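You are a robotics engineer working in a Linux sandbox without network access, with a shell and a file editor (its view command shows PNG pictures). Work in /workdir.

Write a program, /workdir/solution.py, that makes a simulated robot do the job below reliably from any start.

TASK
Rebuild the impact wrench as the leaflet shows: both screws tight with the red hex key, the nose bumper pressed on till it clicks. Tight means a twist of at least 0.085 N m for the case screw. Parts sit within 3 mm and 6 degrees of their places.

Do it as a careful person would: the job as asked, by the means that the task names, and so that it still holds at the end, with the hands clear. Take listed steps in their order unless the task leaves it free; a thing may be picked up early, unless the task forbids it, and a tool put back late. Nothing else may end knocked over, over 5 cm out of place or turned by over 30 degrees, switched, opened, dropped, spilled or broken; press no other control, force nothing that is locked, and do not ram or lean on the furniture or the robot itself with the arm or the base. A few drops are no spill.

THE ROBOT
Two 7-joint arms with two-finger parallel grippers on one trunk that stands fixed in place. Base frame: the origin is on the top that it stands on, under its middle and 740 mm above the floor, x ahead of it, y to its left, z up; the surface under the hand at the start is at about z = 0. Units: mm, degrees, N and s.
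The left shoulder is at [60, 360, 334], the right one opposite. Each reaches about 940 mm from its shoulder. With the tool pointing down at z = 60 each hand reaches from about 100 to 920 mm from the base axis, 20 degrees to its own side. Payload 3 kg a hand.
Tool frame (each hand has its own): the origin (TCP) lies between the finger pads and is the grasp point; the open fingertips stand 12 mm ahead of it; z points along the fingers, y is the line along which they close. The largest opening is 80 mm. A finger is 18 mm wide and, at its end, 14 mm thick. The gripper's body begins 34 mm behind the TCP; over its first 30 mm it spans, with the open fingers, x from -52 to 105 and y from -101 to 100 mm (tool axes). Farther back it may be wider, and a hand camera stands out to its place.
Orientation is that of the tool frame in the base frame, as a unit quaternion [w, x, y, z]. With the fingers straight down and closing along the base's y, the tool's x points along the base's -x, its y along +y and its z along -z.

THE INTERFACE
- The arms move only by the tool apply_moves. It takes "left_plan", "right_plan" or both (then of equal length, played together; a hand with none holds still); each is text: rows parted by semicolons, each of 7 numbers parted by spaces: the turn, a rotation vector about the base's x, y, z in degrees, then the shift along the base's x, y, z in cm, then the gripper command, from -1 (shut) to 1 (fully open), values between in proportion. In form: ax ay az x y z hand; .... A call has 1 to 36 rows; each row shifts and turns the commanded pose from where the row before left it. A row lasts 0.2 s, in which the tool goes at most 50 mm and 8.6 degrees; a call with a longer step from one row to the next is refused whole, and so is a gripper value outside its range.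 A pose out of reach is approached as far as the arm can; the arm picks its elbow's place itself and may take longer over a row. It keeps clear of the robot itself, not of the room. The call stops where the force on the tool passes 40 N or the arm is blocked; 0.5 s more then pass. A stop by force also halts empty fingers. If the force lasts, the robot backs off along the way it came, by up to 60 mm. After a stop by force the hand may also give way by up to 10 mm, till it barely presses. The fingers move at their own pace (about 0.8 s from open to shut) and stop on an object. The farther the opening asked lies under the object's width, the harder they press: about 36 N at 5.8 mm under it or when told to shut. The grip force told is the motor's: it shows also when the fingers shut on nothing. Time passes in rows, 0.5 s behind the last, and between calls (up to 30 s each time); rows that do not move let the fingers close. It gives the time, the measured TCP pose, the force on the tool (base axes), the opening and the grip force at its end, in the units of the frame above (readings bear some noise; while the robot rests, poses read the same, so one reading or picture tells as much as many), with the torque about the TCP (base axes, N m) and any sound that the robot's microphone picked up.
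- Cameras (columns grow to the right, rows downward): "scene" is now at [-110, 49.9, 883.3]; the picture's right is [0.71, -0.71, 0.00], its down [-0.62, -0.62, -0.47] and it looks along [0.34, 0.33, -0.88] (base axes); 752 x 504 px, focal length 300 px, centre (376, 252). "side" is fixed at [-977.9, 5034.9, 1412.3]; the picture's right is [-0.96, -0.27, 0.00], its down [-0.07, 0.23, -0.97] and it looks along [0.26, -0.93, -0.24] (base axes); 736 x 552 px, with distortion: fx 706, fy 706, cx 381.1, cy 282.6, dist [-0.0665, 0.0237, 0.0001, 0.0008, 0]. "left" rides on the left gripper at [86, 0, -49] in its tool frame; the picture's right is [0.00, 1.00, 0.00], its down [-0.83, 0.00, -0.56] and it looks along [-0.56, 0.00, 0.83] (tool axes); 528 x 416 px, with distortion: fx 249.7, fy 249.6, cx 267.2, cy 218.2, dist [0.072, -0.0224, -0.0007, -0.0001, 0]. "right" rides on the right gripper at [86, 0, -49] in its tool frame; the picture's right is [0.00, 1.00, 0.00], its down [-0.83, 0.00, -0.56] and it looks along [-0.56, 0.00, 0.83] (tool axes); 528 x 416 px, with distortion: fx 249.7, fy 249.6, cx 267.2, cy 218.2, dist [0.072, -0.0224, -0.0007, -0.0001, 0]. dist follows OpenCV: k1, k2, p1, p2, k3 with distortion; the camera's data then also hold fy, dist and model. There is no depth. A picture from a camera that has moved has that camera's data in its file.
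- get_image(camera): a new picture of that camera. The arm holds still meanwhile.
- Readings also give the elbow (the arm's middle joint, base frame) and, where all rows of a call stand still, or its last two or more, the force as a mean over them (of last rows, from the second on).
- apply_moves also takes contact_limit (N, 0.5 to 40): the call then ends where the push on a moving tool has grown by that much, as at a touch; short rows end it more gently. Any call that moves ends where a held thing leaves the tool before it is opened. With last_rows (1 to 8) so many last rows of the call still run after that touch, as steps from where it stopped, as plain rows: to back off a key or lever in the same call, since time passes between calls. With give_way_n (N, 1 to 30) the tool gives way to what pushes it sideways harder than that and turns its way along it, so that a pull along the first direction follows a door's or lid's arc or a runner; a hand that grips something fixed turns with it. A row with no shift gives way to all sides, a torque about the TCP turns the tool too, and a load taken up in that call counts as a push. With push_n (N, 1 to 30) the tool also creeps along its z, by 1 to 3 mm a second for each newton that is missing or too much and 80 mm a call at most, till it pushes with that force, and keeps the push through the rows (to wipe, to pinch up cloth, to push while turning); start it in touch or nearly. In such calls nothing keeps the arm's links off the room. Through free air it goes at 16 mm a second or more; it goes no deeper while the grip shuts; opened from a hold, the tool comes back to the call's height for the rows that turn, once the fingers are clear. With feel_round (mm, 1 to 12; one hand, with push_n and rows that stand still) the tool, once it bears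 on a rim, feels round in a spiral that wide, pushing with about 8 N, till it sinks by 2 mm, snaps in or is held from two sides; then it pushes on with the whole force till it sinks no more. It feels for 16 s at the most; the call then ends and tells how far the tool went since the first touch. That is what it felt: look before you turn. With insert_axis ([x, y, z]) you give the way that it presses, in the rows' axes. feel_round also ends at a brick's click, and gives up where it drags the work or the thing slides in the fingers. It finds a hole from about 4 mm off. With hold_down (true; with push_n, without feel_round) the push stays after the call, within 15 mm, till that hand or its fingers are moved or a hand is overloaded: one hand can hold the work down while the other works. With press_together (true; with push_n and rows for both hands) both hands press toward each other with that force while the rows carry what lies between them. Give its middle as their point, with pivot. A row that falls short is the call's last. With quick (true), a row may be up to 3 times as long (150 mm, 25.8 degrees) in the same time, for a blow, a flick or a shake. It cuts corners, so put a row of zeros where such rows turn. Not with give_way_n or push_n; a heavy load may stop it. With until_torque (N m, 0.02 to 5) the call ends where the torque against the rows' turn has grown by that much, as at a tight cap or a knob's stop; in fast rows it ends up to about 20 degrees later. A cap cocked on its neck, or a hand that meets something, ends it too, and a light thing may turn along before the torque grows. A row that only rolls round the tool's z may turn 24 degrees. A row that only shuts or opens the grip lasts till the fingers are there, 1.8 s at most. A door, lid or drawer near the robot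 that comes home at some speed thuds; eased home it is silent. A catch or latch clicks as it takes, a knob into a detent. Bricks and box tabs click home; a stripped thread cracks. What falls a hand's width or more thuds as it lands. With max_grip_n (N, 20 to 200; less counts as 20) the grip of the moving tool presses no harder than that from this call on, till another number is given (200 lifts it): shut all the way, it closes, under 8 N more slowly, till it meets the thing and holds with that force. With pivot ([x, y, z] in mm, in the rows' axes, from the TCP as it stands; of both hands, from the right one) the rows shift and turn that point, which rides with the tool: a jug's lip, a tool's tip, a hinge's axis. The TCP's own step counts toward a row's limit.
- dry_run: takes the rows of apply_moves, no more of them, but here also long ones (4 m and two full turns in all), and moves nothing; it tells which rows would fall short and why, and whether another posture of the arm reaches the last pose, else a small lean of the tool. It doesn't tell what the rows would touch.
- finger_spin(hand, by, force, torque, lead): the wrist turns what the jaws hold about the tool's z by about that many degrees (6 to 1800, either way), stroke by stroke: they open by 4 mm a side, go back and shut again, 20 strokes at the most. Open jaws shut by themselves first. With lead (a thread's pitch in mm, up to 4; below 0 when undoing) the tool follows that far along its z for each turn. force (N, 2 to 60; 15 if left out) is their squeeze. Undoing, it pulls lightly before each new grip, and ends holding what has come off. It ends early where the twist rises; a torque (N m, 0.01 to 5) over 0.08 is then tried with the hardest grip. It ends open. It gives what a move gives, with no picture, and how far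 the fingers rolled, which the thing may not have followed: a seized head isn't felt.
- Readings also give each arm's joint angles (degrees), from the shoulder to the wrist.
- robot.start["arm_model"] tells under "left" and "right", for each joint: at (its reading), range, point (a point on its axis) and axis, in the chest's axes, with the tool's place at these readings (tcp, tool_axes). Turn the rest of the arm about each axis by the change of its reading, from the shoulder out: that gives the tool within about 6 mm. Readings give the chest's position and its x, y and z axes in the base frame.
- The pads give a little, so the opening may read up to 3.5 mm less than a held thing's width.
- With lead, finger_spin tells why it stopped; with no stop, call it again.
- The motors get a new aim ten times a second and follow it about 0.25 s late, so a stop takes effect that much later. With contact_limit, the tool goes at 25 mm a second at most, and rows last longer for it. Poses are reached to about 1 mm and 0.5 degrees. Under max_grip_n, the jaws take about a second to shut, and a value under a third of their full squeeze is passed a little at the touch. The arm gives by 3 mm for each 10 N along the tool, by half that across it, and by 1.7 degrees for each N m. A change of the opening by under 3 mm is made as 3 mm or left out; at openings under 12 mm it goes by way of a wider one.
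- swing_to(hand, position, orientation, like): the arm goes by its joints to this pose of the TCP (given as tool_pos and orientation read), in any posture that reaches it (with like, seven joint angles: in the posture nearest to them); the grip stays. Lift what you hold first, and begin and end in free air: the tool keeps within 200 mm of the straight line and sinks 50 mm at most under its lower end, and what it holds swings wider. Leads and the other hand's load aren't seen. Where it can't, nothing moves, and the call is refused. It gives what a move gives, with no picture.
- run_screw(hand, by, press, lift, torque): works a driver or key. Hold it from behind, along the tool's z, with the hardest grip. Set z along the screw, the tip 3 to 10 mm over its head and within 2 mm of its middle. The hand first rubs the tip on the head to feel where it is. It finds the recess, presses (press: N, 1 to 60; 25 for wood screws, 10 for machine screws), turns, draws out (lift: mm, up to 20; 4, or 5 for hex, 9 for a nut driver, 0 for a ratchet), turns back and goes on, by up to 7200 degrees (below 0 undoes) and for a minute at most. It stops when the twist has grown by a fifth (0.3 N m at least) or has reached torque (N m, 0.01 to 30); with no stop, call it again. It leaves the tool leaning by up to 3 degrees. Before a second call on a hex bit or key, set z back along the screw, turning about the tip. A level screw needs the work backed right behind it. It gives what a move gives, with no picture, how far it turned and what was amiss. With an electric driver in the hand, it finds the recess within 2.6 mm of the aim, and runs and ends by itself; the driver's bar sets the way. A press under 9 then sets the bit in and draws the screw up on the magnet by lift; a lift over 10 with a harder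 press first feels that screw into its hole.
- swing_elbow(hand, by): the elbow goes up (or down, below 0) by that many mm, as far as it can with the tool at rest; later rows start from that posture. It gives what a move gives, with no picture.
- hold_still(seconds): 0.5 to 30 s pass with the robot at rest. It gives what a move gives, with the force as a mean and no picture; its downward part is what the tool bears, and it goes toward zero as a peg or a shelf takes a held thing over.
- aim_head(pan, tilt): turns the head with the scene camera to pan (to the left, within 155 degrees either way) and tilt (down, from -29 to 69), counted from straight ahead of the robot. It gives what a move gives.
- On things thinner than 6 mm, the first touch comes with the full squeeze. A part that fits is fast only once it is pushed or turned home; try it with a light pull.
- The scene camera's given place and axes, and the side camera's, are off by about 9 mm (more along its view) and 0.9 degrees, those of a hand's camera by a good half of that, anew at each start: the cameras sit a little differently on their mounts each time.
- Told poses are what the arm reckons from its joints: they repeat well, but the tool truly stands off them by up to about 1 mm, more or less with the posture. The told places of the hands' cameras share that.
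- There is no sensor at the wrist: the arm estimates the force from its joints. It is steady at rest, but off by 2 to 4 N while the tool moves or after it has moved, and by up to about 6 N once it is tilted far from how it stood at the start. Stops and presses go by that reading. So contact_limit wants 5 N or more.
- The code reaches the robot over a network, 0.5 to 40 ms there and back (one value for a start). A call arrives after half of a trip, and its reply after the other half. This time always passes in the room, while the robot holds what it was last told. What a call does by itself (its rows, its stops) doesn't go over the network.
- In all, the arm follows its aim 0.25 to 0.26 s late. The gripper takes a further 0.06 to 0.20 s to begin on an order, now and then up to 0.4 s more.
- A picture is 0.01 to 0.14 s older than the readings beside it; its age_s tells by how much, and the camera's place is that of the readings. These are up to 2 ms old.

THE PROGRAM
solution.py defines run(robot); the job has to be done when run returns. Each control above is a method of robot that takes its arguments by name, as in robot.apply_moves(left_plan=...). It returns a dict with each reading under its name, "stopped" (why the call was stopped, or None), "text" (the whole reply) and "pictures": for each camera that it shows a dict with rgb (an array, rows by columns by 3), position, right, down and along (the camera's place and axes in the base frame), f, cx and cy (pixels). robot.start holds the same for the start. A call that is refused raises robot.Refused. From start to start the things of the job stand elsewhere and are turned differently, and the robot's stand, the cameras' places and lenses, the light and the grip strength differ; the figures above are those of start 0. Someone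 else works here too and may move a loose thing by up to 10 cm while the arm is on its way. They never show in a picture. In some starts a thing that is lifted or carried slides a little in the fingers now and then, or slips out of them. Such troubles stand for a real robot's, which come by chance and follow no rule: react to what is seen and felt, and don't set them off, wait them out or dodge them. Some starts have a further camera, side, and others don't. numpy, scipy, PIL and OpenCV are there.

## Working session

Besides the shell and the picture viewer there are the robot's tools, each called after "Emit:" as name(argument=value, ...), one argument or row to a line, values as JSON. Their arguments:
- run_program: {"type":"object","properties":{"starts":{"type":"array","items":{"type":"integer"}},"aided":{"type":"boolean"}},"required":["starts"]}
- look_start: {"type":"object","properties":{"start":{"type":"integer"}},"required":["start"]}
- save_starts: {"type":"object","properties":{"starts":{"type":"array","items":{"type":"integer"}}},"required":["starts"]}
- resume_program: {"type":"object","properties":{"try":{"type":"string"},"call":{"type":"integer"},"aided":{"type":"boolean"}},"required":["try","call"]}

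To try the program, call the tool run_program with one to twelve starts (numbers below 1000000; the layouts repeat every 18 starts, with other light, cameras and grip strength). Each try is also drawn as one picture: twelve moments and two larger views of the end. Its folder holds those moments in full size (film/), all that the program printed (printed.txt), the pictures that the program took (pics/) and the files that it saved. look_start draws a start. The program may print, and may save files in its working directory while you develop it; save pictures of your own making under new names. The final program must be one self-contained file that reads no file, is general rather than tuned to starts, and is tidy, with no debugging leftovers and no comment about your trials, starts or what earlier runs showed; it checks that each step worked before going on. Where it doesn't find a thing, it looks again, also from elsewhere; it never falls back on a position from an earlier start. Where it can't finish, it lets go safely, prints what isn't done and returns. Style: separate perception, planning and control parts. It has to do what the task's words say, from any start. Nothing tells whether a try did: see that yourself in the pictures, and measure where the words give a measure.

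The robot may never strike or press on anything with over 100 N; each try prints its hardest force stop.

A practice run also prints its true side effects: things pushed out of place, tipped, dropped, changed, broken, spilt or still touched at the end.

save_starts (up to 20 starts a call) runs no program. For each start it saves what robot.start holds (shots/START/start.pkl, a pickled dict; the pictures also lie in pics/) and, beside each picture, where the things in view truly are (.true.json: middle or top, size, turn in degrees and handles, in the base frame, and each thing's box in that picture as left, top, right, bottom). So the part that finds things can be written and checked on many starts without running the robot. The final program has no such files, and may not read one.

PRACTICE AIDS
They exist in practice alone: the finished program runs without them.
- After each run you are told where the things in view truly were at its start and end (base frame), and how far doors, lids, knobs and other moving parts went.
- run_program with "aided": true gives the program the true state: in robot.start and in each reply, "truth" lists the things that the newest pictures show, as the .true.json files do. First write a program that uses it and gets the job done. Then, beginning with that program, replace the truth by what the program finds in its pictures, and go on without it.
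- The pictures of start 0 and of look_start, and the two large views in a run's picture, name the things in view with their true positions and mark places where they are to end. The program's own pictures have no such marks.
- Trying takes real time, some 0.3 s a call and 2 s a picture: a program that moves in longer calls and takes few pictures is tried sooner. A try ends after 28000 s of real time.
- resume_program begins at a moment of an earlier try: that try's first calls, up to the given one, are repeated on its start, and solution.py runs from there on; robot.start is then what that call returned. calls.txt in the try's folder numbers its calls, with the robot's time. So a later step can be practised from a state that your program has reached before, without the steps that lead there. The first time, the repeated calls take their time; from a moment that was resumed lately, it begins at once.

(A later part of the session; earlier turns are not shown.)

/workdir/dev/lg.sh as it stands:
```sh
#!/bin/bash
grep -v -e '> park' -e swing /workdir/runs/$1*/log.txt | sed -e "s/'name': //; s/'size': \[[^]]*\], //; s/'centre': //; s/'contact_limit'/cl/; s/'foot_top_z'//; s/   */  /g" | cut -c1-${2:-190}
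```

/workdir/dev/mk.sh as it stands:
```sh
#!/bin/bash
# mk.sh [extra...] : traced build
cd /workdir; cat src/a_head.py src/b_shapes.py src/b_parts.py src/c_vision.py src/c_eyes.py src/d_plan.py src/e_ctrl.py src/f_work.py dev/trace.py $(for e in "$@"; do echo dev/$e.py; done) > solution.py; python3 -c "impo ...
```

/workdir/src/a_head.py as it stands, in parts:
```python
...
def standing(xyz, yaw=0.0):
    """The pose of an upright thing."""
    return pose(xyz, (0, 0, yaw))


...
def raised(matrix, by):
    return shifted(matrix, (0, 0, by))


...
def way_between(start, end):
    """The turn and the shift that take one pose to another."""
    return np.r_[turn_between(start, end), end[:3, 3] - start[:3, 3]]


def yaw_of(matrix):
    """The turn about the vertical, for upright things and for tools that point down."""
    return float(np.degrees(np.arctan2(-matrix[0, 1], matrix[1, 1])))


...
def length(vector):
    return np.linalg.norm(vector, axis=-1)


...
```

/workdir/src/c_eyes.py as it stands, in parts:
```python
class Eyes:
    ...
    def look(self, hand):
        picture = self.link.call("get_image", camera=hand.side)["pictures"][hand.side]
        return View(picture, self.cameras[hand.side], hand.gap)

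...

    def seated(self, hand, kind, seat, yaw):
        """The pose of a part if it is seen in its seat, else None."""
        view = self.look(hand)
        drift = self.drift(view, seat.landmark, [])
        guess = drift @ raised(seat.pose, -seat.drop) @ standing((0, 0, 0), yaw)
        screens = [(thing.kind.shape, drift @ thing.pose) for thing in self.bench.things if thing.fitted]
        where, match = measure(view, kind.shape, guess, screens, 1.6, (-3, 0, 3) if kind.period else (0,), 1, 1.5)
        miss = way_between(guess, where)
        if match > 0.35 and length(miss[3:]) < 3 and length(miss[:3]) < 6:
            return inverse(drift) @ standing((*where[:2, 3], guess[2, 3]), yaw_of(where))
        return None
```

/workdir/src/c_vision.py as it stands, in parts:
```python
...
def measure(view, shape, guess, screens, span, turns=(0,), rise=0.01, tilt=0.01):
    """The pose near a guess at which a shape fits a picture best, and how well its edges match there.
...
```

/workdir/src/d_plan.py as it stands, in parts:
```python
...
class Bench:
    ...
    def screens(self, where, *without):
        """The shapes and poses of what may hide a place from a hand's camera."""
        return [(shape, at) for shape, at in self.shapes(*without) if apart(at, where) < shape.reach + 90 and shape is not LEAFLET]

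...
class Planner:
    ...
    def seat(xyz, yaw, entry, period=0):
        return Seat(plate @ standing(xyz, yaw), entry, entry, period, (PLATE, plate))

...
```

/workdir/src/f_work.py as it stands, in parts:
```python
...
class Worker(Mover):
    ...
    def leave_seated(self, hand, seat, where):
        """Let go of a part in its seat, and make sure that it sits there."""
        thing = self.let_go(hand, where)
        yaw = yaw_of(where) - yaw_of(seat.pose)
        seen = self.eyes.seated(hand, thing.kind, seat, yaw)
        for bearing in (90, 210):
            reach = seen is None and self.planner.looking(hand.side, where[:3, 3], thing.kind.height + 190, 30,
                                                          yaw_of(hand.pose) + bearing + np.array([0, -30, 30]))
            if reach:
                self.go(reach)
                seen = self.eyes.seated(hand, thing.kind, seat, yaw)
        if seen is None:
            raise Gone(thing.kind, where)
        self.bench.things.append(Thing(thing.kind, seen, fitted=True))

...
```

Emit:
run_program(
  starts=[36],
  aided=true,
)

```text
start 36: the program ran to its end; ended at 655 s after 433 calls; force stops 0; side effects: none; picture: runs/026_start36/film.png
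truly, at the start (base frame, mm): planet gear middle [369.0, 388.0, 5.0], turned -153.0 degrees; planet gear middle [140.0, 166.0, 5.0], turned -161.0 degrees; ring gear spindle middle [432.0, 508.0, 34.0], turned -16.0 degrees; spring seat middle [292.0, 497.0, 6.0], turned 2.0 degrees; hammer spring middle [356.0, 245.0, 11.0], turned -99.0 degrees; striking hammer middle [270.0, 278.0, 13.0], turned 108.0 degrees; square drive anvil middle [142.0, 467.0, 25.0], turned 94.0 degrees; thrust washer middle [290.0, 25.0, 14.0], turned -90.0 degrees; hammer case middle [382.0, 14.0, 46.0], turned -49.0 degrees; nose bumper middle [327.0, -100.0, 6.0], turned 65.0 degrees; leaflet middle [609.0, 209.0, 133.0], turned -96.0 degrees; red hex key middle [225.0, -160.0, 62.0], turned 0.0 degrees
truly, at the end (base frame, mm): ring gear spindle middle [285.0, 151.0, 104.0], turned -31.0 degrees; spring seat middle [285.0, 150.0, 92.0], turned -110.0 degrees; hammer spring middle [284.0, 150.0, 100.0], turned -129.0 degrees; striking hammer middle [285.0, 151.0, 125.0], turned 90.0 degrees; square drive anvil middle [285.0, 150.0, 155.0], turned 91.0 degrees; thrust washer middle [285.0, 150.0, 140.0], turned -30.0 degrees; hammer case middle [285.0, 150.0, 116.0], turned -90.0 degrees; case screw middle [225.0, -85.0, 40.0], turned -90.0 degrees; nose bumper middle [327.0, -100.0, 6.0], turned 65.0 degrees; pump strainer middle [340.0, -1120.0, 26.0], turned -90.0 degrees
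t359 #222 Gone the striking hammer does not stay where it is meant to be
t562 #375 Gone the hammer case does not stay where it is meant to be
t644 #428 Trouble the hammer case is not to be seen
t644 #428 Trouble the hammer case is not to be seen
t644 #428 Trouble the hammer case is not to be seen
t644 #428 Trouble the hammer case is not to be seen
t644 #428 Trouble the hammer case is not to be seen
t644 #428 Trouble the hammer case is not to be seen
Not done: the hammer case is not to be seen
```

```bash
cd /workdir; bash dev/lg.sh 026 150 | grep -v -e '#' -e '> ' -e '< ' | cut -c1-130 | head -190
```

```text
  36.5  measure fixture m0.73 [-3.2  2.4 -0.  0.  0.  0.2] <283.8 149.4 70.0 y0.2 t0.0>
  36.5  measure fixture m0.82 [-3.1  3.1 -0.  -0.  -0.  0.2] <283.9 150.1 70.0 y0.2 t0.0>
  36.5  measure fixture m0.27 [ 8.  -1.8 -0.  0.  0.  -8.8] <386.0 12.2 70.0 y55.2 t0.0>
  36.5  measure fixture m0.20 [-10.4  0.4  0.  -0.  0.  -8. ] <367.6 14.4 70.0 y56.0 t0.0>
  36.5  measure fixture m0.53 [ 1.2  2.4 -0.  -0.  -0.  0.4] <225.2 -158.6 -0.0 y0.4 t0.0>
  36.5  measure fixture m0.65 [ 1.1 -0.2 -0.  -0.  0.  0.1] <225.1 -161.2 -0.0 y0.1 t0.0>
  36.5  measure fixture m0.38 [ 0.4 -4.4  0.  -0.  -0.  0.2] <224.4 -25.4 0.0 y-179.8 t0.0>
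  36.5  measure fixture m0.53 [  0.2 -14.1  -0.  0.  -0.  0.1] <224.2 -35.1 -0.0 y-179.9 t0.0>
  55.6  measure fixture m0.82 [ 0.7  0.2  0.  -0.  -0.  -0.1] <284.6 150.3 70.0 y0.2 t0.0>
  55.6  measure fixture m0.85 [ 0.9  0.2 -0.  -0.  -0.  -0.1] <284.8 150.3 70.0 y0.1 t0.0>
  55.6  measure fixture m0.83 [ 1.  0.3 -0.  0.  -0.  -0.2] <284.9 150.4 70.0 y0.1 t0.0>
  55.6  camera True [ 1.9 -1.2  4.3  0.1 -0.1  0.1] <284.7 150.3 70.0 y-0.0 t0.0>
  73.3  measure fixture m0.86 [ 0.7  0.  -0.  0.  -0.  0.2] <285.4 150.4 70.0 y0.1 t0.0>
  73.3  measure fixture m0.84 [ 0.3  0.1  0.  -0.  0.  0.7] <285.0 150.5 70.0 y0.6 t0.0>
  73.3  measure fixture m0.69 [ 0.1 -0.4  0.  0.  -0.  0.3] <284.9 150.0 70.0 y0.3 t0.0>
  73.3  camera True [ 8.7 -3.5 -6.  -0.2  0.1 -0.5] <285.1 150.3 70.0 y0.4 t0.0>
  99.7  measure planet gear m0.74 [ 1.2  0.5 -0.  -0.  -0.  0. ] err[-0.6 -0.1 -0.2] yaw-0 tilt0
 104.0  measure planet gear m0.66 [-0.1  0.2 -0.  -0.  -0.  0. ] err[-0.7  0.2 -0.2] yaw-0 tilt0
 113.6  grip m0.47 [-0.2  0.1 -0.  0.  0.2  0. ] err[-0.6 -0.2 -0.2] yaw-0 tilt0
 113.6  measure fixture m0.78 [-0.7 -0.1  0.  0.  0.  0.1] <284.4 150.2 70.0 y0.5 t0.0>
 114.6  grip m0.50 [-0.2  0.2  0.  0.  0.7  0. ] err[-0.6  0.  -0.4] yaw-0 tilt0
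 114.6  measure fixture m0.76 [-0.5  0.2  0.  0.  0.  0. ] <284.6 150.5 70.0 y0.4 t0.0>
 121.4  measure fixture m0.83 [-0.3 -0.  -0.  0.  -0.  -0.1] <284.8 150.2 70.0 y0.2 t0.0>
 121.4  measure planet gear m0.57 [ 0.4 -0.1 -0.  -0.1  0.2  0. ] err[-0.3  0.2 -0.2] yaw-0 tilt0
 163.6  measure planet gear m0.90 [ 0.3  0.8 -0.  -0.  -0.  0. ] err[-0.5  0.9 -0.2] yaw-0 tilt0
 166.4  measure planet gear m0.66 [-0.2  0.1 -0.  -0.  0.  0. ] err[-0.7  1.  -0.2] yaw-0 tilt0
 177.4  grip m0.50 [ 0.2  0.2  0.2 -0.1  0.5 -0. ] err[0.9 0.4 1.1] yaw-0 tilt0
 177.4  measure fixture m0.74 [ 0.  0.7  0.  0.  0.  -0.3] <285.1 151.0 70.0 y0.0 t0.0>
 178.4  grip m0.57 [-0.3  0.3  0.  -0.1  0.2  0. ] err[0.5 0.7 0.6] yaw-0 tilt1
 178.4  measure fixture m0.75 [ 0.2  0.8  0.  0.  0.  -0.4] <285.3 151.0 70.0 y-0.1 t0.0>
 185.3  measure fixture m0.84 [ 0.2  0.9  0.  0.  0.  -0.3] <285.3 151.2 70.0 y0.1 t0.0>
 185.3  measure planet gear m0.66 [ 0.1  0.2 -0.1 -0.1  0.1  0. ] err[ 0.6  1.  -0.3] yaw-0 tilt0
 203.4  measure planet gear m0.77 [ 0.5  1.2 -0.  -0.  -0.  0. ] err[-0.4  0.8 -0.2] yaw-0 tilt0
 205.7  measure planet gear m0.77 [-0.4  0.2 -0.  0.  -0.  0. ] err[-0.7  1.  -0.2] yaw-0 tilt0
 221.6  grip m0.56 [0.3 0.1 0.2 0.  0.1 0. ] err[0.5 0.5 0.1] yaw-0 tilt0
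 221.6  measure fixture m0.74 [ 0.1 -0.1  0.  -0.  0.  -0.1] <285.2 150.1 70.0 y0.2 t0.0>
 222.6  grip m0.55 [-0.  0.  0.1  0.  0.1  0. ] err[ 0.6 -0.2 -0.3] yaw-0 tilt0
 222.6  measure fixture m0.68 [ 0.4  0.2  0.  -0.  0.  0.2] <285.5 150.5 70.0 y0.5 t0.0>
 229.5  measure fixture m0.79 [ 0.3 -0.1  0.  -0.  0.  -0.2] <285.4 150.2 70.0 y0.2 t0.0>
 229.5  measure planet gear m0.66 [ 0.3 -0.3 -0.2  0.2 -0.  0. ] err[ 1.  0.1 -0.4] yaw-0 tilt0
 234.9  measure ring gear spindle m0.72 [ 1.7  0.2  0.  -0.  0.  -0. ] err[-0.3  0.7 -0.1] yaw0 tilt0
 237.0  measure ring gear spindle m0.72 [ 0.  -0.2  0.  -0.  0.  -0. ] err[-0.2  0.5 -0.1] yaw0 tilt0
 246.8  grip m0.65 [ 0.6  0.1  0.3  0.2 -0.1  0. ] err[0.9 0.4 1.1] yaw0 tilt0
 246.8  measure fixture m0.64 [ 0.5  0.5 -0.  -0.  0.  0.3] <285.6 150.8 70.0 y0.6 t0.0>
 247.8  grip m0.65 [-0.  -0.  0.  -0.  0.2 -0. ] err[0.7 0.3 0.8] yaw0 tilt0
 247.8  measure fixture m0.62 [ 0.9  0.3 -0.  0.  0.  0.3] <285.9 150.6 70.0 y0.7 t0.0>
 255.2  measure fixture m0.50 [ 0.2 -0.1  0.  -0.  -0.  0.4] <285.3 150.2 70.0 y0.7 t0.0>
 255.2  measure ring gear spindle m0.66 [ 0.4  0.4  0.5  0.1  0.1 -0. ] err[0.7 0.5 0.4] yaw0 tilt0
 281.9  measure spring seat m0.90 [ 1.5 -0.2 -0.  -0.  0.  0. ] err[-0.7  0.3 -0. ] yaw-0 tilt0
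 283.5  measure spring seat m0.75 [ 0.3  0.2  0.  0.  -0.  -0. ] err[-0.4  0.6 -0. ] yaw-0 tilt0
 293.2  grip m0.50 [ 0.1  0.  0.5 -0.  -0.4  0. ] err[0.9 0.1 0.6] yaw0 tilt0
 293.2  measure fixture m0.73 [ 0.4  0.5  0.  -0.  0.  0.6] <285.5 150.8 70.0 y0.9 t0.0>
 294.2  grip m0.50 [-0.  -0.  0.1  0.1 -0.2  0. ] err[ 0.5  0.3 -0.2] yaw0 tilt1
 294.2  measure fixture m0.69 [ 0.3  0.5  0.  -0.  0.  0.3] <285.4 150.7 70.0 y0.7 t0.0>
 306.9  measure fixture m0.73 [-0.1  0.2  0.  -0.  0.  -0.1] <285.0 150.5 70.0 y0.2 t0.0>
 306.9  measure spring seat m0.69 [-0.  1.  0.4  0.1 -0.8  0. ] err[-0.1  0.4  0.1] yaw0 tilt0
 311.5  measure hammer spring m0.81 [ 1.6 -0.6 -0.  0.  -0.  0. ] err[ 0.2 -0.3 -0.8] yaw-0 tilt0
 314.2  measure hammer spring m0.62 [ 0.1 -0.1  0.  -0.  -0.  -0. ] err[ 0.3 -0.4 -0.8] yaw-0 tilt0
 323.0  grip m0.46 [ 0.9  0.2  0.2 -0.2  0.  0. ] err[0.6 0.5 0.1] yaw-0 tilt0
 323.0  measure fixture m0.75 [-0.  -0.4  0.  -0.  -0.  -0.3] <285.0 149.8 70.0 y0.1 t0.0>
 324.2  grip m0.50 [ 0.2  0.1  0.  -0.1 -0.6  0. ] err[0.3 0.2 0.1] yaw-0 tilt0
 324.2  measure fixture m0.73 [-0.2 -0.4  0.  -0.  -0.  -0.3] <284.8 149.9 70.0 y0.0 t0.0>
 335.9  measure fixture m0.72 [ 0.2 -0.1 -0.  -0.  -0.  -0.4] <285.3 150.1 70.0 y-0.1 t0.0>
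 335.9  measure hammer spring m0.67 [-0.6 -0.5 -0.3 -0.2 -0.5 -0. ] err[ 0.6 -0.3 -1.1] yaw-0 tilt0
 349.3  measure striking hammer m0.68 [ 0.6 -0.8 -0.  0.  -0.  -0.5] err[-0.3 -0.7  0.5] yaw1 tilt0
 352.7  measure striking hammer m0.64 [-0.6  0.1  0.  0.  -0.  -1.1] err[-0.9 -0.6  0.5] yaw-0 tilt0
 359.3  !! grasp Gone('the striking hammer does not stay where it is meant to be')
 359.3  !! take Gone('the striking hammer does not stay where it is meant to be')
 359.3  !! fit Gone('the striking hammer does not stay where it is meant to be')
 390.5  measure striking hammer m0.68 [ 0.5  1.1 -0.  -0.  0.  2.5] err[-0.1  0.8  0.5] yaw0 tilt0
 393.3  measure striking hammer m0.68 [ 0.1 -0.1  0.  -0.  -0.  -0.5] err[-0.  0.7  0.5] yaw-0 tilt0
 402.5  grip m0.60 [ 0.1 -0.  -0.1  0.1  0.  -0.3] err[0.1 0.4 0.2] yaw-0 tilt0
 402.5  measure fixture m0.77 [-0.5  0.2 -0.  0.  0.  -0.3] <284.5 150.5 70.0 y0.1 t0.0>
 403.5  grip m0.60 [ 0.  0.  -0.  0.1 -0.1 -0.1] err[0.3 0.2 0.1] yaw0 tilt0
 403.5  measure fixture m0.74 [-0.2  0.3 -0.  0.  0.  -0.4] <284.9 150.6 70.0 y-0.1 t0.0>
 412.7  measure fixture m0.66 [-0.1  0.3 -0.  0.  0.  -0.3] <285.0 150.5 70.0 y0.1 t0.0>
 412.7  measure striking hammer m0.66 [ 0.5 -0.3 -0.  -0.7  0.4 -0.2] err[-0.5  0.4 -0.5] yaw-0 tilt0
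 423.7  measure square drive anvil m0.70 [-0.5 -0.6 -0.  -0.  -0.  -0.3] err[-1.7 -1.6 -0.5] yaw0 tilt0
 427.4  measure square drive anvil m0.70 [-0.1 -0.1  0.  -0.  0.  -0.4] err[-1.9 -1.7 -0.5] yaw-0 tilt0
 437.4  grip m0.52 [ 0.9  0.  -0.8 -0.  -0.9  0.3] err[-0.5 -1.5  0.8] yaw0 tilt0
 437.4  measure fixture m0.77 [-0.2 -0.5  0.  -0.  0.  0.1] <284.9 149.7 70.0 y0.4 t0.0>
 438.4  grip m0.49 [ 0.3  0.  -0.2 -0.  0.1 -0. ] err[-1.  -1.2  0.8] yaw-1 tilt1
 438.4  measure fixture m0.74 [-0.3 -0.  0.  -0.  0.  -0.1] <284.8 150.2 70.0 y0.2 t0.0>
 445.5  measure fixture m0.81 [-0.4 -0.8  0.  -0.  0.  -0.1] <284.7 149.4 70.0 y0.3 t0.0>
 445.5  measure square drive anvil m0.59 [-0.3  0.3 -0.2  0.1 -0.5  1.3] err[-0.9 -1.4  0.3] yaw1 tilt0
 451.6  measure hammer case m0.56 [ 1.8  0.6  0.  -0.  -0.  0.1] err[ 0.2  0.9 -0.5] yaw-0 tilt0
 453.3  measure hammer case m0.62 [-0.1 -0.4  0.  -0.  -0.  0. ] err[ 0.2  0.5 -0.5] yaw-0 tilt0
 462.2  grip m0.66 [-0.5  0.1  0.5  0.1 -0.1 -0. ] err[0.5 0.1 0. ] yaw0 tilt0
 465.2  grip m0.59 [ 0.1  0.  -0.  0.  -0.3  0.1] err[-0.  0.6  0.2] yaw-0 tilt0
 471.2  measure hammer case m0.57 [ 0.1  0.  0.  -0.  0.  -0.3] err[-0.9  0.  -0.5] yaw-0 tilt0
 484.1  measure thrust washer m0.85 [ 1.1  0.1 -0.  -0.  0.  0. ] err[-0.  -0.2 -0.5] yaw-0 tilt0
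 486.8  measure thrust washer m0.81 [ 0.  -0.2 -0.  -0.  0.  0. ] err[-0.  -0.3 -0.5] yaw-0 tilt0
 497.0  grip m0.71 [-0.8  0.  0.1  0.1 -0.6  0. ] err[-0.5 -0.5 -0.2] yaw-0 tilt0
 497.0  measure fixture m0.82 [ 0.1 -0.6 -0.  -0.  -0.  0.1] <285.2 149.7 70.0 y0.4 t0.0>
 498.0  grip m0.71 [-0.4  0.  0.2  0.1 -0.1  0. ] err[-0.9  0.5 -0.7] yaw-0 tilt0
 498.0  measure fixture m0.82 [-0.2 -0.  -0.  0.  -0.  0. ] <284.9 150.3 70.0 y0.4 t0.0>
 508.8  measure fixture m0.81 [ 0.1 -0.4 -0.  -0.  -0.  0.2] <285.2 149.8 70.0 y0.5 t0.0>
 508.8  measure thrust washer m0.76 [ 0.6  0.2  0.4  0.7 -0.3 -0. ] err[-0.2 -0.  0.4] yaw-0 tilt0
 521.9  measure hammer case m0.65 [ 0.6 -0.1 -0.  -0.  -0.  0.7] err[-0.3 -0.1 -0.5] yaw0 tilt0
 524.4  measure hammer case m0.66 [ 0.  0.2 -0.  -0.  -0.  -0. ] err[-0.3  0.1 -0.5] yaw0 tilt0
 534.3  grip m0.67 [ 0.2 -0.  0.3  0.1 -0.  0.3] err[ 0.5 -0.3  0.6] yaw0 tilt0
 534.3  measure fixture m0.79 [ 0.1 -0.  0.  -0.  0.  -0.2] <285.2 150.2 70.0 y0.2 t0.0>
 535.3  grip m0.68 [-0. -0.  0. -0. -0. -0.] err[-0.2 -0.2  0.7] yaw0 tilt0
 535.3  measure fixture m0.81 [-0.1 -0.2  0.  -0.  0.  -0.2] <285.0 150.1 70.0 y0.2 t0.0>
 556.3  measure fixture m0.33 [ 2.8  1.2 -0.  0.  0.  0.5] <287.9 151.4 70.0 y0.8 t0.0>
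 556.3  measure hammer case m0.64 [-2.9 -1.2  0.4  0.  0.1 -0.6] err[ 0.  0.2 -0.1] yaw0 tilt0
 558.4  measure fixture m0.57 [ 1.3  2.6 -0.  -0.  0.  -1.3] <286.4 152.9 70.0 y-0.9 t0.0>
 558.4  measure hammer case m0.61 [-1.4 -3.2  0.1 -0.2  0.  1.4] err[-0.  -0.1 -0.4] yaw0 tilt0
 561.9  measure fixture m0.49 [ 2.6 -3.5 -0.  0.  0.  -1. ] <287.7 146.7 70.0 y-0.6 t0.0>
 561.9  measure hammer case m0.61 [-3.  3.8 -0.3  0.  0.  1.2] err[-0.3  0.5 -0.8] yaw1 tilt0
 561.9  !! fit Gone('the hammer case does not stay where it is meant to be')
 644.4  !! fit Trouble('the hammer case is not to be seen')
 644.4  !! fit Trouble('the hammer case is not to be seen')
 644.4  !! fit Trouble('the hammer case is not to be seen')
 644.4  !! fit Trouble('the hammer case is not to be seen')
 644.4  !! fit Trouble('the hammer case is not to be seen')
```

```bash
cd /workdir; bash dev/lg.sh 026 220 | awk '$1>352 && $1<392' | head -30; python3 - <<'E'
s=open('src/c_eyes.py').read()
a=s.index('    def seated(')
s=s[:a]+'''    def seated(self, hand, kind, where):
        """The pose of a part if it is seen within 3 mm and 6 degrees of a pose on the motor, else None."""
        turns = (-3, 0, 3) if kind.period else (0,)
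        seen, match = measure(self.look(hand), kind.shape, where, self.bench.screens(where), 1.6, turns, 1, 1.5)
        miss = way_between(where, seen)
        if match > 0.35 and length(miss[3:]) < 3 and length(miss[:3]) < 6:
            return standing((*seen[:2, 3], where[2, 3]), yaw_of(seen))
        return None
'''
open('src/c_eyes.py','w').write(s)
s=open('src/f_work.py').read()
s=s.replace('''        yaw = yaw_of(where) - yaw_of(seat.pose)
        seen = self.eyes.seated(hand, thing.kind, seat, yaw)
''','''        where = raised(where, -seat.drop)
        seen = self.eyes.seated(hand, thing.kind, where)
''').replace("seen = self.eyes.seated(hand, thing.kind, seat, yaw)","seen = self.eyes.seated(hand, thing.kind, where)")
open('src/f_work.py','w').write(s)
E
bash dev/mk.sh
```

```text
 352.7  #215 apply r <269.3 277.4 55.3 y49.2 t0.3> F [ 0.2 -0.9  0.8] gap 68.2  
 352.7  > find right hammer<269.7 277.3 -0.0 y-71.1 t0.0>
 352.7  measure striking hammer m0.64 [-0.6  0.1  0.  0.  -0.  -1.1] err[-0.9 -0.6  0.5] yaw-0 tilt0
 352.7  < find True
 355.1  #218 apply r <268.1 277.5 14.6 y48.2 t0.3> F [0.9 0.1 0.6] gap 68.2 {cl: 8}  
 356.5  #219 apply r <268.0 277.4 14.6 y48.2 t0.2> F [1.1 0.6 0.5] gap 51.8  
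 357.4  #220 apply r <267.7 276.9 27.5 y48.2 t0.2> F [-0.2  0.3 -3.7] gap 51.8  
 359.3  #222 apply r <267.9 277.0 134.8 y48.2 t0.1> F [-0.2 -0.4 -0.2] gap 26.6  heard: thud | stopped in row 6 (right hand): the held thing left the tool
 359.3  !! grasp Gone('the striking hammer does not stay where it is meant to be')
 359.3  !! take Gone('the striking hammer does not stay where it is meant to be')
 359.3  !! fit Gone('the striking hammer does not stay where it is meant to be')
 360.1  #224 apply r <267.8 276.8 142.1 y48.2 t0.1> F [ 1.1 -0.2 -0.8] gap 0.0  
 360.1  > search <267.9 277.0 134.8 y48.2 t0.1>
 373.8  #232 apply l <305.5 255.9 250.6 y-30.1 t34.1> F [ 0.4 -2.3  1.1] gap 79.7  
 373.8  STOCK + hammer<260.3 254.7 -0.0 y-69.1 t0.0> err[-0.7 -0.3  0.5] yaw-2 tilt0
 373.8  > fit striking hammer seat<285.1 150.3 111.0 y90.4 t0.0>
 373.8  > take hammer<260.3 254.7 -0.0 y-69.1 t0.0> seat<285.1 150.3 111.0 y90.4 t0.0>
 373.8  > grasp hammer<260.3 254.7 -0.0 y-69.1 t0.0> Reach(right <260.3 254.7 15.0 y-114.1 t0.0> hover117 c44 q[  74.  31.  -2.  105.  2.  43. -175.])
 390.5  #241 apply r <260.4 255.0 132.2 y-114.1 t0.3> F [ 0.5 -0.1  0.3] gap 67.8  
 390.5  > find right hammer<260.3 254.7 -0.0 y-69.1 t0.0>
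 390.5  measure striking hammer m0.68 [ 0.5  1.1 -0.  -0.  0.  2.5] err[-0.1  0.8  0.5] yaw0 tilt0
 390.5  < find True
```

Emit:
run_program(
  starts=[37,38],
  aided=true,
)

```text
start 37: the program ran to its end; ended at 344 s after 246 calls; force stops 0; side effects: none; picture: runs/027_start37/film.png
truly, at the start (base frame, mm): planet gear middle [319.0, 37.0, 5.0], turned -115.0 degrees; planet gear middle [466.0, 53.0, 5.0], turned -98.0 degrees; ring gear spindle middle [253.0, 35.0, 34.0], turned 1.0 degrees; spring seat middle [264.0, 208.0, 6.0], turned -27.0 degrees; hammer spring middle [167.0, 54.0, 11.0], turned 23.0 degrees; striking hammer middle [394.0, -226.0, 13.0], turned 168.0 degrees; square drive anvil middle [428.0, 115.0, 25.0], turned -31.0 degrees; thrust washer middle [290.0, -225.0, 14.0], turned -90.0 degrees; hammer case middle [117.0, -171.0, 46.0], turned 116.0 degrees; nose bumper middle [376.0, -333.0, 6.0], turned -123.0 degrees; red hex key middle [225.0, -410.0, 62.0], turned 0.0 degrees; leaflet middle [669.0, -145.0, 133.0], turned -85.0 degrees
truly, at the end (base frame, mm): planet gear middle [298.0, -100.0, 75.0], turned -160.0 degrees; planet gear middle [279.0, -88.0, 75.0], turned -144.0 degrees; ring gear spindle middle [285.0, -100.0, 104.0], turned -29.0 degrees; hammer spring middle [285.0, -100.0, 100.0], turned -22.0 degrees; striking hammer middle [285.0, -100.0, 125.0], turned -90.0 degrees; square drive anvil middle [285.0, -99.0, 155.0], turned -90.0 degrees; thrust washer middle [290.0, -225.0, 14.0], turned -90.0 degrees; hammer case middle [117.0, -171.0, 46.0], turned 116.0 degrees; case screw middle [225.0, -285.0, 40.0], turned -90.0 degrees; case screw middle [225.0, -335.0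, 40.0], turned -90.0 degrees; nose bumper middle [376.0, -333.0, 6.0], turned -123.0 degrees; cross plate middle [235.0, 1044.0, 29.0], turned -90.0 degrees; cross plate middle [235.0, 1088.0, 29.0], turned -90.0 degrees; cross plate middle [235.0, 1132.0, 29.0], turned -90.0 degrees; cross plate middle [235.0, 1176.0, 29.0], turned -90.0 degrees
t89 #43 Gone the planet gear does not stay where it is meant to be
t336 #243 Trouble the thrust washer is not to be seen
t336 #243 Trouble the thrust washer is not to be seen
t336 #243 Trouble the thrust washer is not to be seen
t336 #243 Trouble the thrust washer is not to be seen
t336 #243 Trouble the thrust washer is not to be seen
t336 #243 Trouble the thrust washer is not to be seen
t336 #243 Trouble the thrust washer is not to be seen
Not done: the thrust washer is not to be seen

start 38: the program ran to its end; ended at 1496 s after 679 calls; force stops 0; side effects: none; picture: runs/027_start38/film.png
truly, at the start (base frame, mm): planet gear middle [488.0, 207.0, 5.0], turned 170.0 degrees; planet gear middle [524.0, 251.0, 5.0], turned -5.0 degrees; ring gear spindle middle [336.0, 144.0, 34.0], turned -145.0 degrees; spring seat middle [157.0, 127.0, 6.0], turned 157.0 degrees; hammer spring middle [102.0, 217.0, 11.0], turned -16.0 degrees; striking hammer middle [296.0, 279.0, 13.0], turned 177.0 degrees; square drive anvil middle [506.0, 84.0, 25.0], turned 147.0 degrees; thrust washer middle [290.0, -125.0, 14.0], turned -90.0 degrees; hammer case middle [379.0, -139.0, 46.0], turned -172.0 degrees; nose bumper middle [349.0, -284.0, 6.0], turned -13.0 degrees; leaflet middle [648.0, -86.0, 133.0], turned -91.0 degrees; red hex key middle [225.0, -310.0, 62.0], turned 0.0 degrees
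truly, at the end (base frame, mm): square drive anvil middle [285.0, 2.0, 155.0], turned -102.0 degrees; hammer case middle [285.0, 1.0, 116.0], turned 90.0 degrees; case screw middle [285.0, 41.0, 100.0], turned -114.0 degrees; nose bumper middle [285.0, 1.0, 154.0], turned 76.0 degrees
t34 #25 Trouble a hand's camera does not show its fingers
t81 #51 Trouble a hand's camera does not show its fingers
t126 #77 Trouble a hand's camera does not show its fingers
t172 #103 Trouble a hand's camera does not show its fingers
t217 #129 Trouble a hand's camera does not show its fingers
t690 #431 Trouble the thrust washer does not go in
```

```bash
cd /workdir; bash dev/lg.sh 027_start37 200 | awk '$1>70 && $1<112' | head -40; grep -h STOCK runs/027_start37/log.txt | cut -c1-150; echo; bash dev/lg.sh 027_start38 220 | awk '$1>640 && $1<760' | head -90; grep -h -e run_s -e heard runs/027_start38/log.txt | cut -c1-250
```

```text
  75.8  measure fixture m0.89 [ 0.2  0.8 -0.  -0.  -0.  -0.1] <285.2 -99.6 70.0 y-0.2 t0.0>
  75.8  measure fixture m0.87 [-0.5  0.8 -0.  0.  -0.  -0.2] <284.5 -99.6 70.0 y-0.3 t0.0>
  75.8  measure fixture m0.77 [-0.3  0.1  0.  0.  -0.  0.2] <284.7 -100.2 70.0 y0.0 t0.0>
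  75.8  camera True [ 2.1  2.1 -3.8 -0.1  0.6 -0.4] <284.8 -99.8 70.0 y0.1 t0.0>
  75.8  STOCK + gear<341.1 286.8 -0.0 y0.0 t0.0> 
  75.8  STOCK + washer<289.4 -223.8 12.0 y0.0 t0.0> 
  75.8  STOCK + gear<317.6 37.6 -0.0 y0.0 t0.0> 
  75.8  STOCK + seat<263.4 208.2 -0.0 y0.0 t0.0> 
  75.8  STOCK + spindle<251.7 35.6 0.0 y0.0 t0.0> 
  75.8  STOCK + bumper<375.3 -331.5 0.0 y-0.0 t0.0> 
  75.8  STOCK + spring<166.3 55.1 -0.0 y0.0 t0.0> 
  75.8  STOCK + hammer<393.4 -224.7 -0.0 y-12.4 t0.0> 
  75.8  STOCK + gear<465.1 52.3 -0.0 y0.0 t0.0> 
  75.8  STOCK + anvil<428.7 115.1 -0.0 y148.7 t0.0> 
  75.8  STOCK + key<226.4 -407.8 4.0 y-0.4 t0.0> 
  75.8  STOCK + screw<225.2 -333.9 4.0 y0.0 t0.0> 
  75.8  STOCK + case<117.2 -170.1 -0.0 y-64.0 t0.0> 
  75.8  STOCK + screw<224.7 -284.1 4.0 y-0.0 t0.0> 
  75.8  > search
  75.8  > fit planet gear seat<298.3 -99.8 70.0 y0.1 t0.0>
  75.8  > take gear<317.6 37.6 -0.0 y0.0 t0.0> seat<298.3 -99.8 70.0 y0.1 t0.0>
  75.8  > grasp gear<317.6 37.6 -0.0 y0.0 t0.0> Reach(left <317.6 37.6 13.5 y45.0 t0.0> hover118 c60 q[119.  1. -67. 154.  2.  26.  95.])
  89.3  #42 apply l <318.1 37.4 132.1 y44.8 t0.2> F [-0.2 -0.9  1. ] gap 32.6  
  89.3  > find left gear<317.6 37.6 -0.0 y0.0 t0.0>
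  89.3  measure planet gear m0.55 [-2.7 -4.4 -0.  -0.  0.  0. ] err[-4.2 -3.9 -0.2] yaw-0 tilt0
  89.3  < find False
  89.3  < grasp False
  89.3  !! take Gone('the planet gear does not stay where it is meant to be')
  89.3  !! fit Gone('the planet gear does not stay where it is meant to be')
  91.5  #45 apply l <317.6 37.4 141.7 y44.9 t0.3> F [ 0.7 -1.3 -0.2] gap 32.6  
  91.5  > search <317.6 37.6 -0.0 y0.0 t0.0>
  96.0  #47 apply l <361.4 37.7 250.9 y-0.2 t34.4> F [ 1.4  0.2 -0.9] gap 79.9  
  96.0  STOCK + gear<317.8 37.7 -0.0 y0.0 t0.0> err[-1.2  0.7 -0.2] yaw-0 tilt0
  96.0  > fit planet gear seat<298.3 -99.8 70.0 y0.1 t0.0>
  96.0  > take gear<317.8 37.7 -0.0 y0.0 t0.0> seat<298.3 -99.8 70.0 y0.1 t0.0>
  96.0  > grasp gear<317.8 37.7 -0.0 y0.0 t0.0> Reach(left <317.8 37.7 13.5 y45.0 t0.0> hover119 c63 q[119.  1. -67. 154.  2.  26.  95.])
 103.7  #50 apply l <318.4 38.1 132.2 y45.0 t0.1> F [1.5 0.2 0.6] gap 32.6  
 103.7  > find left gear<317.8 37.7 -0.0 y0.0 t0.0>
 103.7  measure planet gear m0.62 [ 0.8 -0.8  0.  0.  -0.  -0. ] err[-0.4 -0.1 -0.2] yaw-0 tilt0
 103.7  < find True
  75.8    STOCK + gear<341.1 286.8 -0.0 y0.0 t0.0> 
  75.8    STOCK + washer<289.4 -223.8 12.0 y0.0 t0.0> 
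  75.8    STOCK + gear<317.6 37.6 -0.0 y0.0 t0.0> 
  75.8    STOCK + seat<263.4 208.2 -0.0 y0.0 t0.0> 
  75.8    STOCK + spindle<251.7 35.6 0.0 y0.0 t0.0> 
  75.8    STOCK + bumper<375.3 -331.5 0.0 y-0.0 t0.0> 
  75.8    STOCK + spring<166.3 55.1 -0.0 y0.0 t0.0> 
  75.8    STOCK + hammer<393.4 -224.7 -0.0 y-12.4 t0.0> 
  75.8    STOCK + gear<465.1 52.3 -0.0 y0.0 t0.0> 
  75.8    STOCK + anvil<428.7 115.1 -0.0 y148.7 t0.0> 
  75.8    STOCK + key<226.4 -407.8 4.0 y-0.4 t0.0> 
  75.8    STOCK + screw<225.2 -333.9 4.0 y0.0 t0.0> 
  75.8    STOCK + case<117.2 -170.1 -0.0 y-64.0 t0.0> 
  75.8    STOCK + screw<224.7 -284.1 4.0 y-0.0 t0.0> 
  96.0    STOCK + gear<317.8 37.7 -0.0 y0.0 t0.0> err[-1.2  0.7 -0.2] yaw-0 tilt0
 317.6          STOCK - washer<289.4 -223.8 12.0 y0.0 t0.0>

 642.2  #416 apply r <284.2 2.3 179.9 y29.1 t0.6> F [-3.5 -2.4  8. ] gap 35.0 {'push_n': 10, 'feel_round': 3}  the right tool went since the first touch: [0.8, 2.0, -1.0]
 643.3  #417 apply r <284.1 -1.0 196.4 y31.0 t0.5> F [ 2.7 -0.3 -1.3] gap 35.0  
 643.3  > aim right <284.7 -0.1 142.0 y-59.8 t0.0> [<<run_path>.Shape object at 0x7f590198a120> <284.7 -0.1 70.0 y0.2 t0.0>]
 643.3  grip m0.21 [ 0.3  0.1 -0.1  0.  -0.9 -0. ] err[ 1.  1.1 -2. ] yaw0 tilt42
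 643.3  measure fixture m0.73 [-0.6  0.3  0.  -0.  -0.  0.2] <284.1 0.2 70.0 y0.4 t0.0>
 643.3  < aim <283.0 -0.3 150.7 y30.4 t0.4>
 644.3  #419 apply r <283.1 0.6 195.5 y30.5 t0.5> F [ 1.6 -0.1 -0.9] gap 35.0  
 644.3  > aim right <284.7 -0.1 142.0 y-59.8 t0.0> [<<run_path>.Shape object at 0x7f590198a120> <284.7 -0.1 70.0 y0.2 t0.0>]
 644.3  grip m0.21 [ 0.4  0.  0.1 -0.  -0.7 -0. ] err[ 1.1  0.4 -2.1] yaw0 tilt42
 644.3  measure fixture m0.73 [-0.3  0.5  0.  -0.  -0.  0.2] <284.4 0.4 70.0 y0.4 t0.0>
 644.3  < aim <283.3 -0.1 150.7 y30.4 t0.4>
 645.3  #421 apply r <283.3 0.5 193.1 y30.5 t0.5> F [ 0.8  2.3 -0.2] gap 35.0  
 648.4  #422 apply r <283.7 0.4 179.5 y30.5 t0.5> F [ 2.2  1.7 -1.5] gap 35.0 {cl: 6}  stopped in row 13 (right hand): TOUCH
 665.5  #423 apply r <282.9 -0.6 179.0 y28.8 t0.5> F [4.8 1.3 7.2] gap 35.0 {'push_n': 10, 'feel_round': 3}  the right tool went since the first touch: [-0.7, -1.2, -0.5]
 666.6  #424 apply r <281.8 -1.4 195.8 y31.2 t0.0> F [ 0.9  1.3 -2.1] gap 35.0  
 666.6  > aim right <284.7 -0.1 142.0 y-59.8 t0.0> [<<run_path>.Shape object at 0x7f590198a120> <284.7 -0.1 70.0 y0.2 t0.0>]
 666.6  grip m0.22 [ 0.1  0.  0.1 -0.  -0.2 -0. ] err[ 0.9  0.3 -1.6] yaw0 tilt43
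 666.6  measure fixture m0.70 [-0.3  0.  0.  -0.  -0.  0.3] <284.4 -0.1 70.0 y0.5 t0.0>
 666.6  < aim <283.3 -0.6 150.7 y30.5 t0.4>
 667.6  #426 apply r <284.4 -0.8 194.9 y30.7 t0.5> F [ 0.2  0.1 -0.5] gap 35.0  
 667.6  > aim right <284.7 -0.1 142.0 y-59.8 t0.0> [<<run_path>.Shape object at 0x7f590198a120> <284.7 -0.1 70.0 y0.2 t0.0>]
 667.6  grip m0.23 [ 0.1  0.  0.1  0.  -0.4 -0. ] err[ 1.1  0.2 -2.5] yaw0 tilt44
 667.6  measure fixture m0.69 [ 0.3  0.3  0.  -0.  -0.  0.1] <285.0 0.2 70.0 y0.3 t0.0>
 667.6  < aim <283.9 -0.3 150.7 y30.3 t0.4>
 668.6  #428 apply r <283.8 0.2 193.2 y30.2 t0.6> F [-1.  -0.5  0.2] gap 35.0  
 671.4  #429 apply r <283.9 0.6 178.8 y30.4 t0.5> F [ 0.8 -1.1 -0.2] gap 35.0 {cl: 6}  stopped in row 11 (right hand): TOUCH
 688.3  #430 apply r <282.1 2.3 178.9 y29.4 t0.8> F [ 2.4 -2.  9.8] gap 35.0 {'push_n': 10, 'feel_round': 3}  the right tool went since the first touch: [-1.7, 1.6, -0.1]
 689.5  #431 apply r <283.4 -0.7 195.6 y31.3 t0.4> F [ 0.6  0.9 -2.3] gap 35.0  
 689.5  !! insert Trouble('the thrust washer does not go in')
 689.5  !! fit Trouble('the thrust washer does not go in')
 689.5  > put right seat<289.8 -125.4 12.0 y0.0 t0.0>
 689.5  > insert right seat<289.8 -125.4 12.0 y0.0 t0.0>
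 689.5  > bring right seat<289.8 -125.4 12.0 y0.0 t0.0>
 694.1  < bring <289.8 -125.4 12.0 y-0.0 t0.0>
 694.1  > aim right <289.8 -125.4 12.0 y-0.0 t0.0> None
 694.1  grip m0.19 [-0.3 -0.  -0.1  0.  0.5  0. ] err[-0.6  0.9 -2.9] yaw0 tilt41
 694.1  < aim <289.7 -126.6 20.7 y90.0 t0.4>
 696.6  #437 apply r <290.2 -126.4 32.2 y90.2 t0.5> F [ 2.5  0.9 -1.7] gap 35.0  
 696.6  > aim right <289.8 -125.4 12.0 y-0.0 t0.0> None
 696.6  grip m0.20 [ 0.1 -0.1 -0.  -0.  -0.  0. ] err[ 0.  0.8 -2.1] yaw0 tilt41
 696.6  < aim <289.7 -126.6 20.7 y90.0 t0.4>
 697.5  #439 apply r <290.0 -126.9 30.1 y89.6 t0.5> F [1.3 0.8 0.2] gap 35.0  
 699.5  #440 apply r <289.7 -126.5 24.4 y89.6 t0.5> F [ 1.8 -1.5 -0.8] gap 35.0 {cl: 6}  stopped in row 7 (right hand): TOUCH
 705.7  #441 apply r <291.4 -126.3 18.0 y90.2 t0.5> F [-0.1  1.2  2.2] gap 34.8 {'push_n': 10, 'feel_round': 3}  the right tool went since the first touch: [1.7, 0.1, -2.8] | stopped in row 3 (right hand): it sank and be
 705.7  < insert <289.8 -125.4 12.0 y-0.0 t0.0>
 705.7  > let_go right <289.8 -125.4 12.0 y-0.0 t0.0>
 706.8  #442 apply r <291.4 -126.2 17.9 y90.2 t0.5> F [0.1 1.2 0.4] gap 43.8  
 707.8  #443 apply r <291.3 -126.1 32.6 y90.2 t0.6> F [-0.8 -0.2 -1.6] gap 43.8  
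 709.5  #445 apply r <290.7 -126.2 137.5 y90.2 t0.6> F [ 1.1  0.6 -1.1] gap 43.8  
 709.5  < let_go washer<289.8 -125.4 12.0 y-0.0 t0.0>
 709.5  > find right washer<289.8 -125.4 12.0 y-0.0 t0.0>
 709.5  measure thrust washer m0.82 [ 0.9 -0.3 -0.  -0.  0.  0. ] err[-0.3 -0.7 -0.5] yaw0 tilt0
 709.5  < find True
 709.5  > fit thrust washer seat<284.7 -0.1 142.0 y0.2 t0.0>
 709.5  > take washer<290.7 -125.7 12.0 y-0.0 t0.0> seat<284.7 -0.1 142.0 y0.2 t0.0>
 709.5  > grasp washer<290.7 -125.7 12.0 y-0.0 t0.0> Reach(right <290.7 -125.7 20.5 y90.0 t0.0> hover112 c60 q[ 42. -12.  4. 169.  2.  23. -46.])
 713.2  #448 apply r <290.7 -126.0 131.9 y90.2 t0.2> F [ 0.5  1.4 -0.2] gap 51.8  
 713.2  > find right washer<290.7 -125.7 12.0 y-0.0 t0.0>
 713.2  measure thrust washer m0.79 [ 0.2  0.3 -0.  -0.  0.  0. ] err[-0.  -0.5 -0.5] yaw0 tilt0
 713.2  < find True
 715.4  #450 apply r <291.0 -125.5 60.9 y89.7 t0.2> F [0.3 1.2 0.1] gap 51.8  
 715.4  > find right washer<291.0 -125.5 12.0 y-0.0 t0.0>
 715.4  measure thrust washer m0.67 [-0.6 -0.9 -0.  -0.  0.  0. ] err[-0.6 -1.4 -0.5] yaw0 tilt0
 715.4  < find True
 717.9  #453 apply r <290.2 -126.2 20.5 y89.7 t0.2> F [0.  1.4 0.4] gap 51.8 {cl: 8}  
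 719.3  #454 apply r <290.2 -126.3 20.4 y89.7 t0.3> F [ 0.9  1.5 -0.5] gap 35.0  
 720.2  #455 apply r <290.3 -126.1 37.1 y89.7 t0.3> F [ 0.4 -0.2 -1.3] gap 35.0  
 721.8  #457 apply r <289.8 -126.2 128.5 y89.7 t0.2> F [ 0.7  1.7 -2.7] gap 35.0  
 721.8  < grasp True
 721.8  < take right
 721.8  > insert right seat<284.7 -0.1 142.0 y0.2 t0.0>
 721.8  > bring right seat<284.7 -0.1 142.0 y0.2 t0.0>
 726.4  < bring <284.7 -0.1 142.0 y-59.5 t0.0>
 726.4  > aim right <284.7 -0.1 142.0 y-59.5 t0.0> [<<run_path>.Shape object at 0x7f590198a120> <284.7 -0.1 70.0 y0.2 t0.0>]
 726.4  grip m0.58 [-0.5 -0.2  0.2 -0.1 -0.8 -0. ] err[-0.7 -0.4 -0.1] yaw0 tilt0
 726.4  measure fixture m0.69 [-0.6  0.5  0.  -0.  -0.  0.1] <284.2 0.4 70.0 y0.3 t0.0>
 726.4  < aim <283.7 0.4 150.6 y30.3 t0.9>
 727.6  #463 apply r <283.5 -0.0 195.0 y29.9 t0.6> F [-0.1 -0.7  0.3] gap 35.0  
 727.6  > aim right <284.7 -0.1 142.0 y-59.5 t0.0> [<<run_path>.Shape object at 0x7f590198a120> <284.7 -0.1 70.0 y0.2 t0.0>]
 727.6  grip m0.59 [-0.3 -0.1  0.1 -0.1 -0.2 -0. ] err[ 0.3  0.1 -0.8] yaw0 tilt1
 727.6  measure fixture m0.70 [ 0.3 -0.9  0.  -0.  -0.  0. ] <285.1 -1.0 70.0 y0.2 t0.0>
 727.6  < aim <284.4 -1.1 150.8 y30.2 t1.1>
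 728.5  #465 apply r <283.7 -1.4 192.4 y29.9 t0.8> F [2.  0.8 1.2] gap 35.0  
 735.2  #466 apply r <284.7 -0.8 150.4 y29.9 t0.8> F [1.  0.1 0.4] gap 35.0 {cl: 6}  stopped in row 30 (right hand): TOUCH
 735.2  < insert <284.7 -0.1 142.0 y-59.5 t0.0>
 735.2  > let_go right <284.7 -0.1 142.0 y-59.5 t0.0>
 736.4  #467 apply r <284.5 -1.3 150.4 y29.9 t0.8> F [ 0.5  1.1 -0.4] gap 44.0  
 737.3  #468 apply r <283.9 -1.6 165.1 y29.9 t0.8> F [ 0.7  0.6 -1.5] gap 44.0  
 738.5  #470 apply r <283.4 -2.2 216.8 y29.9 t0.8> F [ 0.1  1.5 -1.6] gap 44.0  
 738.5  < let_go washer<284.7 -0.1 142.0 y-59.5 t0.0>
 939.6    #570 run_s l <283.4 -36.3 250.2 y-96.6 t0.2> F [-0.3 -1.   0.1] gap 15.0 {'by': 4000, 'press': 10, 'lift': 5, 'torque': 0.15}  turned: 0.0 | stopped: the bit has found no recess
 997.1    #576 run_s l <285.6 -42.7 250.6 y129.9 t1.9> F [-0.2  1.4 -1.4] gap 15.0 {'by': 4000, 'press': 10, 'lift': 5, 'torque': 0.15}  turned: 371.0
1065.6    #582 run_s l <284.6 -41.5 250.1 y126.1 t2.1> F [-0.1  0.  -2.4] gap 15.0 {'by': 4000, 'press': 10, 'lift': 5, 'torque': 0.15}  turned: 71.0
1118.8    #588 run_s l <285.5 -41.8 248.5 y143.9 t2.9> F [-0.7  0.3 -1.3] gap 15.0 {'by': 4000, 'press': 10, 'lift': 5, 'torque': 0.15}  turned: 609.0
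1176.2    #594 run_s l <285.6 -43.5 240.1 y-146.9 t3.0> F [-0.4  0.3  2.7] gap 15.0 {'by': 4000, 'press': 10, 'lift': 5, 'torque': 0.15}  turned: 292.0 | stopped: the twist has grown
1240.4    #605 run_s l <285.2 46.3 248.1 y87.4 t1.3> F [ 0.4  0.1 -1.7] gap 15.0 {'by': 4000, 'press': 10, 'lift': 5, 'torque': 0.15}  turned: 654.0
1274.7    #612 run_s l <277.1 48.5 243.4 y106.8 t2.0> F [-0.9  1.1 -1.5] gap 15.0 {'by': 4000, 'press': 10, 'lift': 5, 'torque': 0.15}  turned: 93.0 | stopped: the bit has slid off the head
1330.6    #618 run_s l <284.8 46.5 246.3 y88.1 t1.2> F [ 0.7  0.5 -0.1] gap 15.0 {'by': 4000, 'press': 10, 'lift': 5, 'torque': 0.15}  turned: 655.0
1398.3    #625 run_s l <281.1 43.4 243.7 y65.7 t1.5> F [-0.3 -0.5 -1.4] gap 15.0 {'by': 4000, 'press': 10, 'lift': 5, 'torque': 0.15}  turned: 0.0 | stopped: the bit has found no recess
1438.3    #632 run_s l <284.9 46.2 238.8 y129.2 t2.5> F [ 0.2 -0.8  1.9] gap 15.0 {'by': 4000, 'press': 10, 'lift': 5, 'torque': 0.15}  turned: 314.0 | stopped: the twist has grown
1486.9    #672 apply l <285.4 -0.1 161.7 y-91.0 t0.2> F [-5.7  7.4 28.4] gap 41.8 {'push_n': 29}  heard: snap
```

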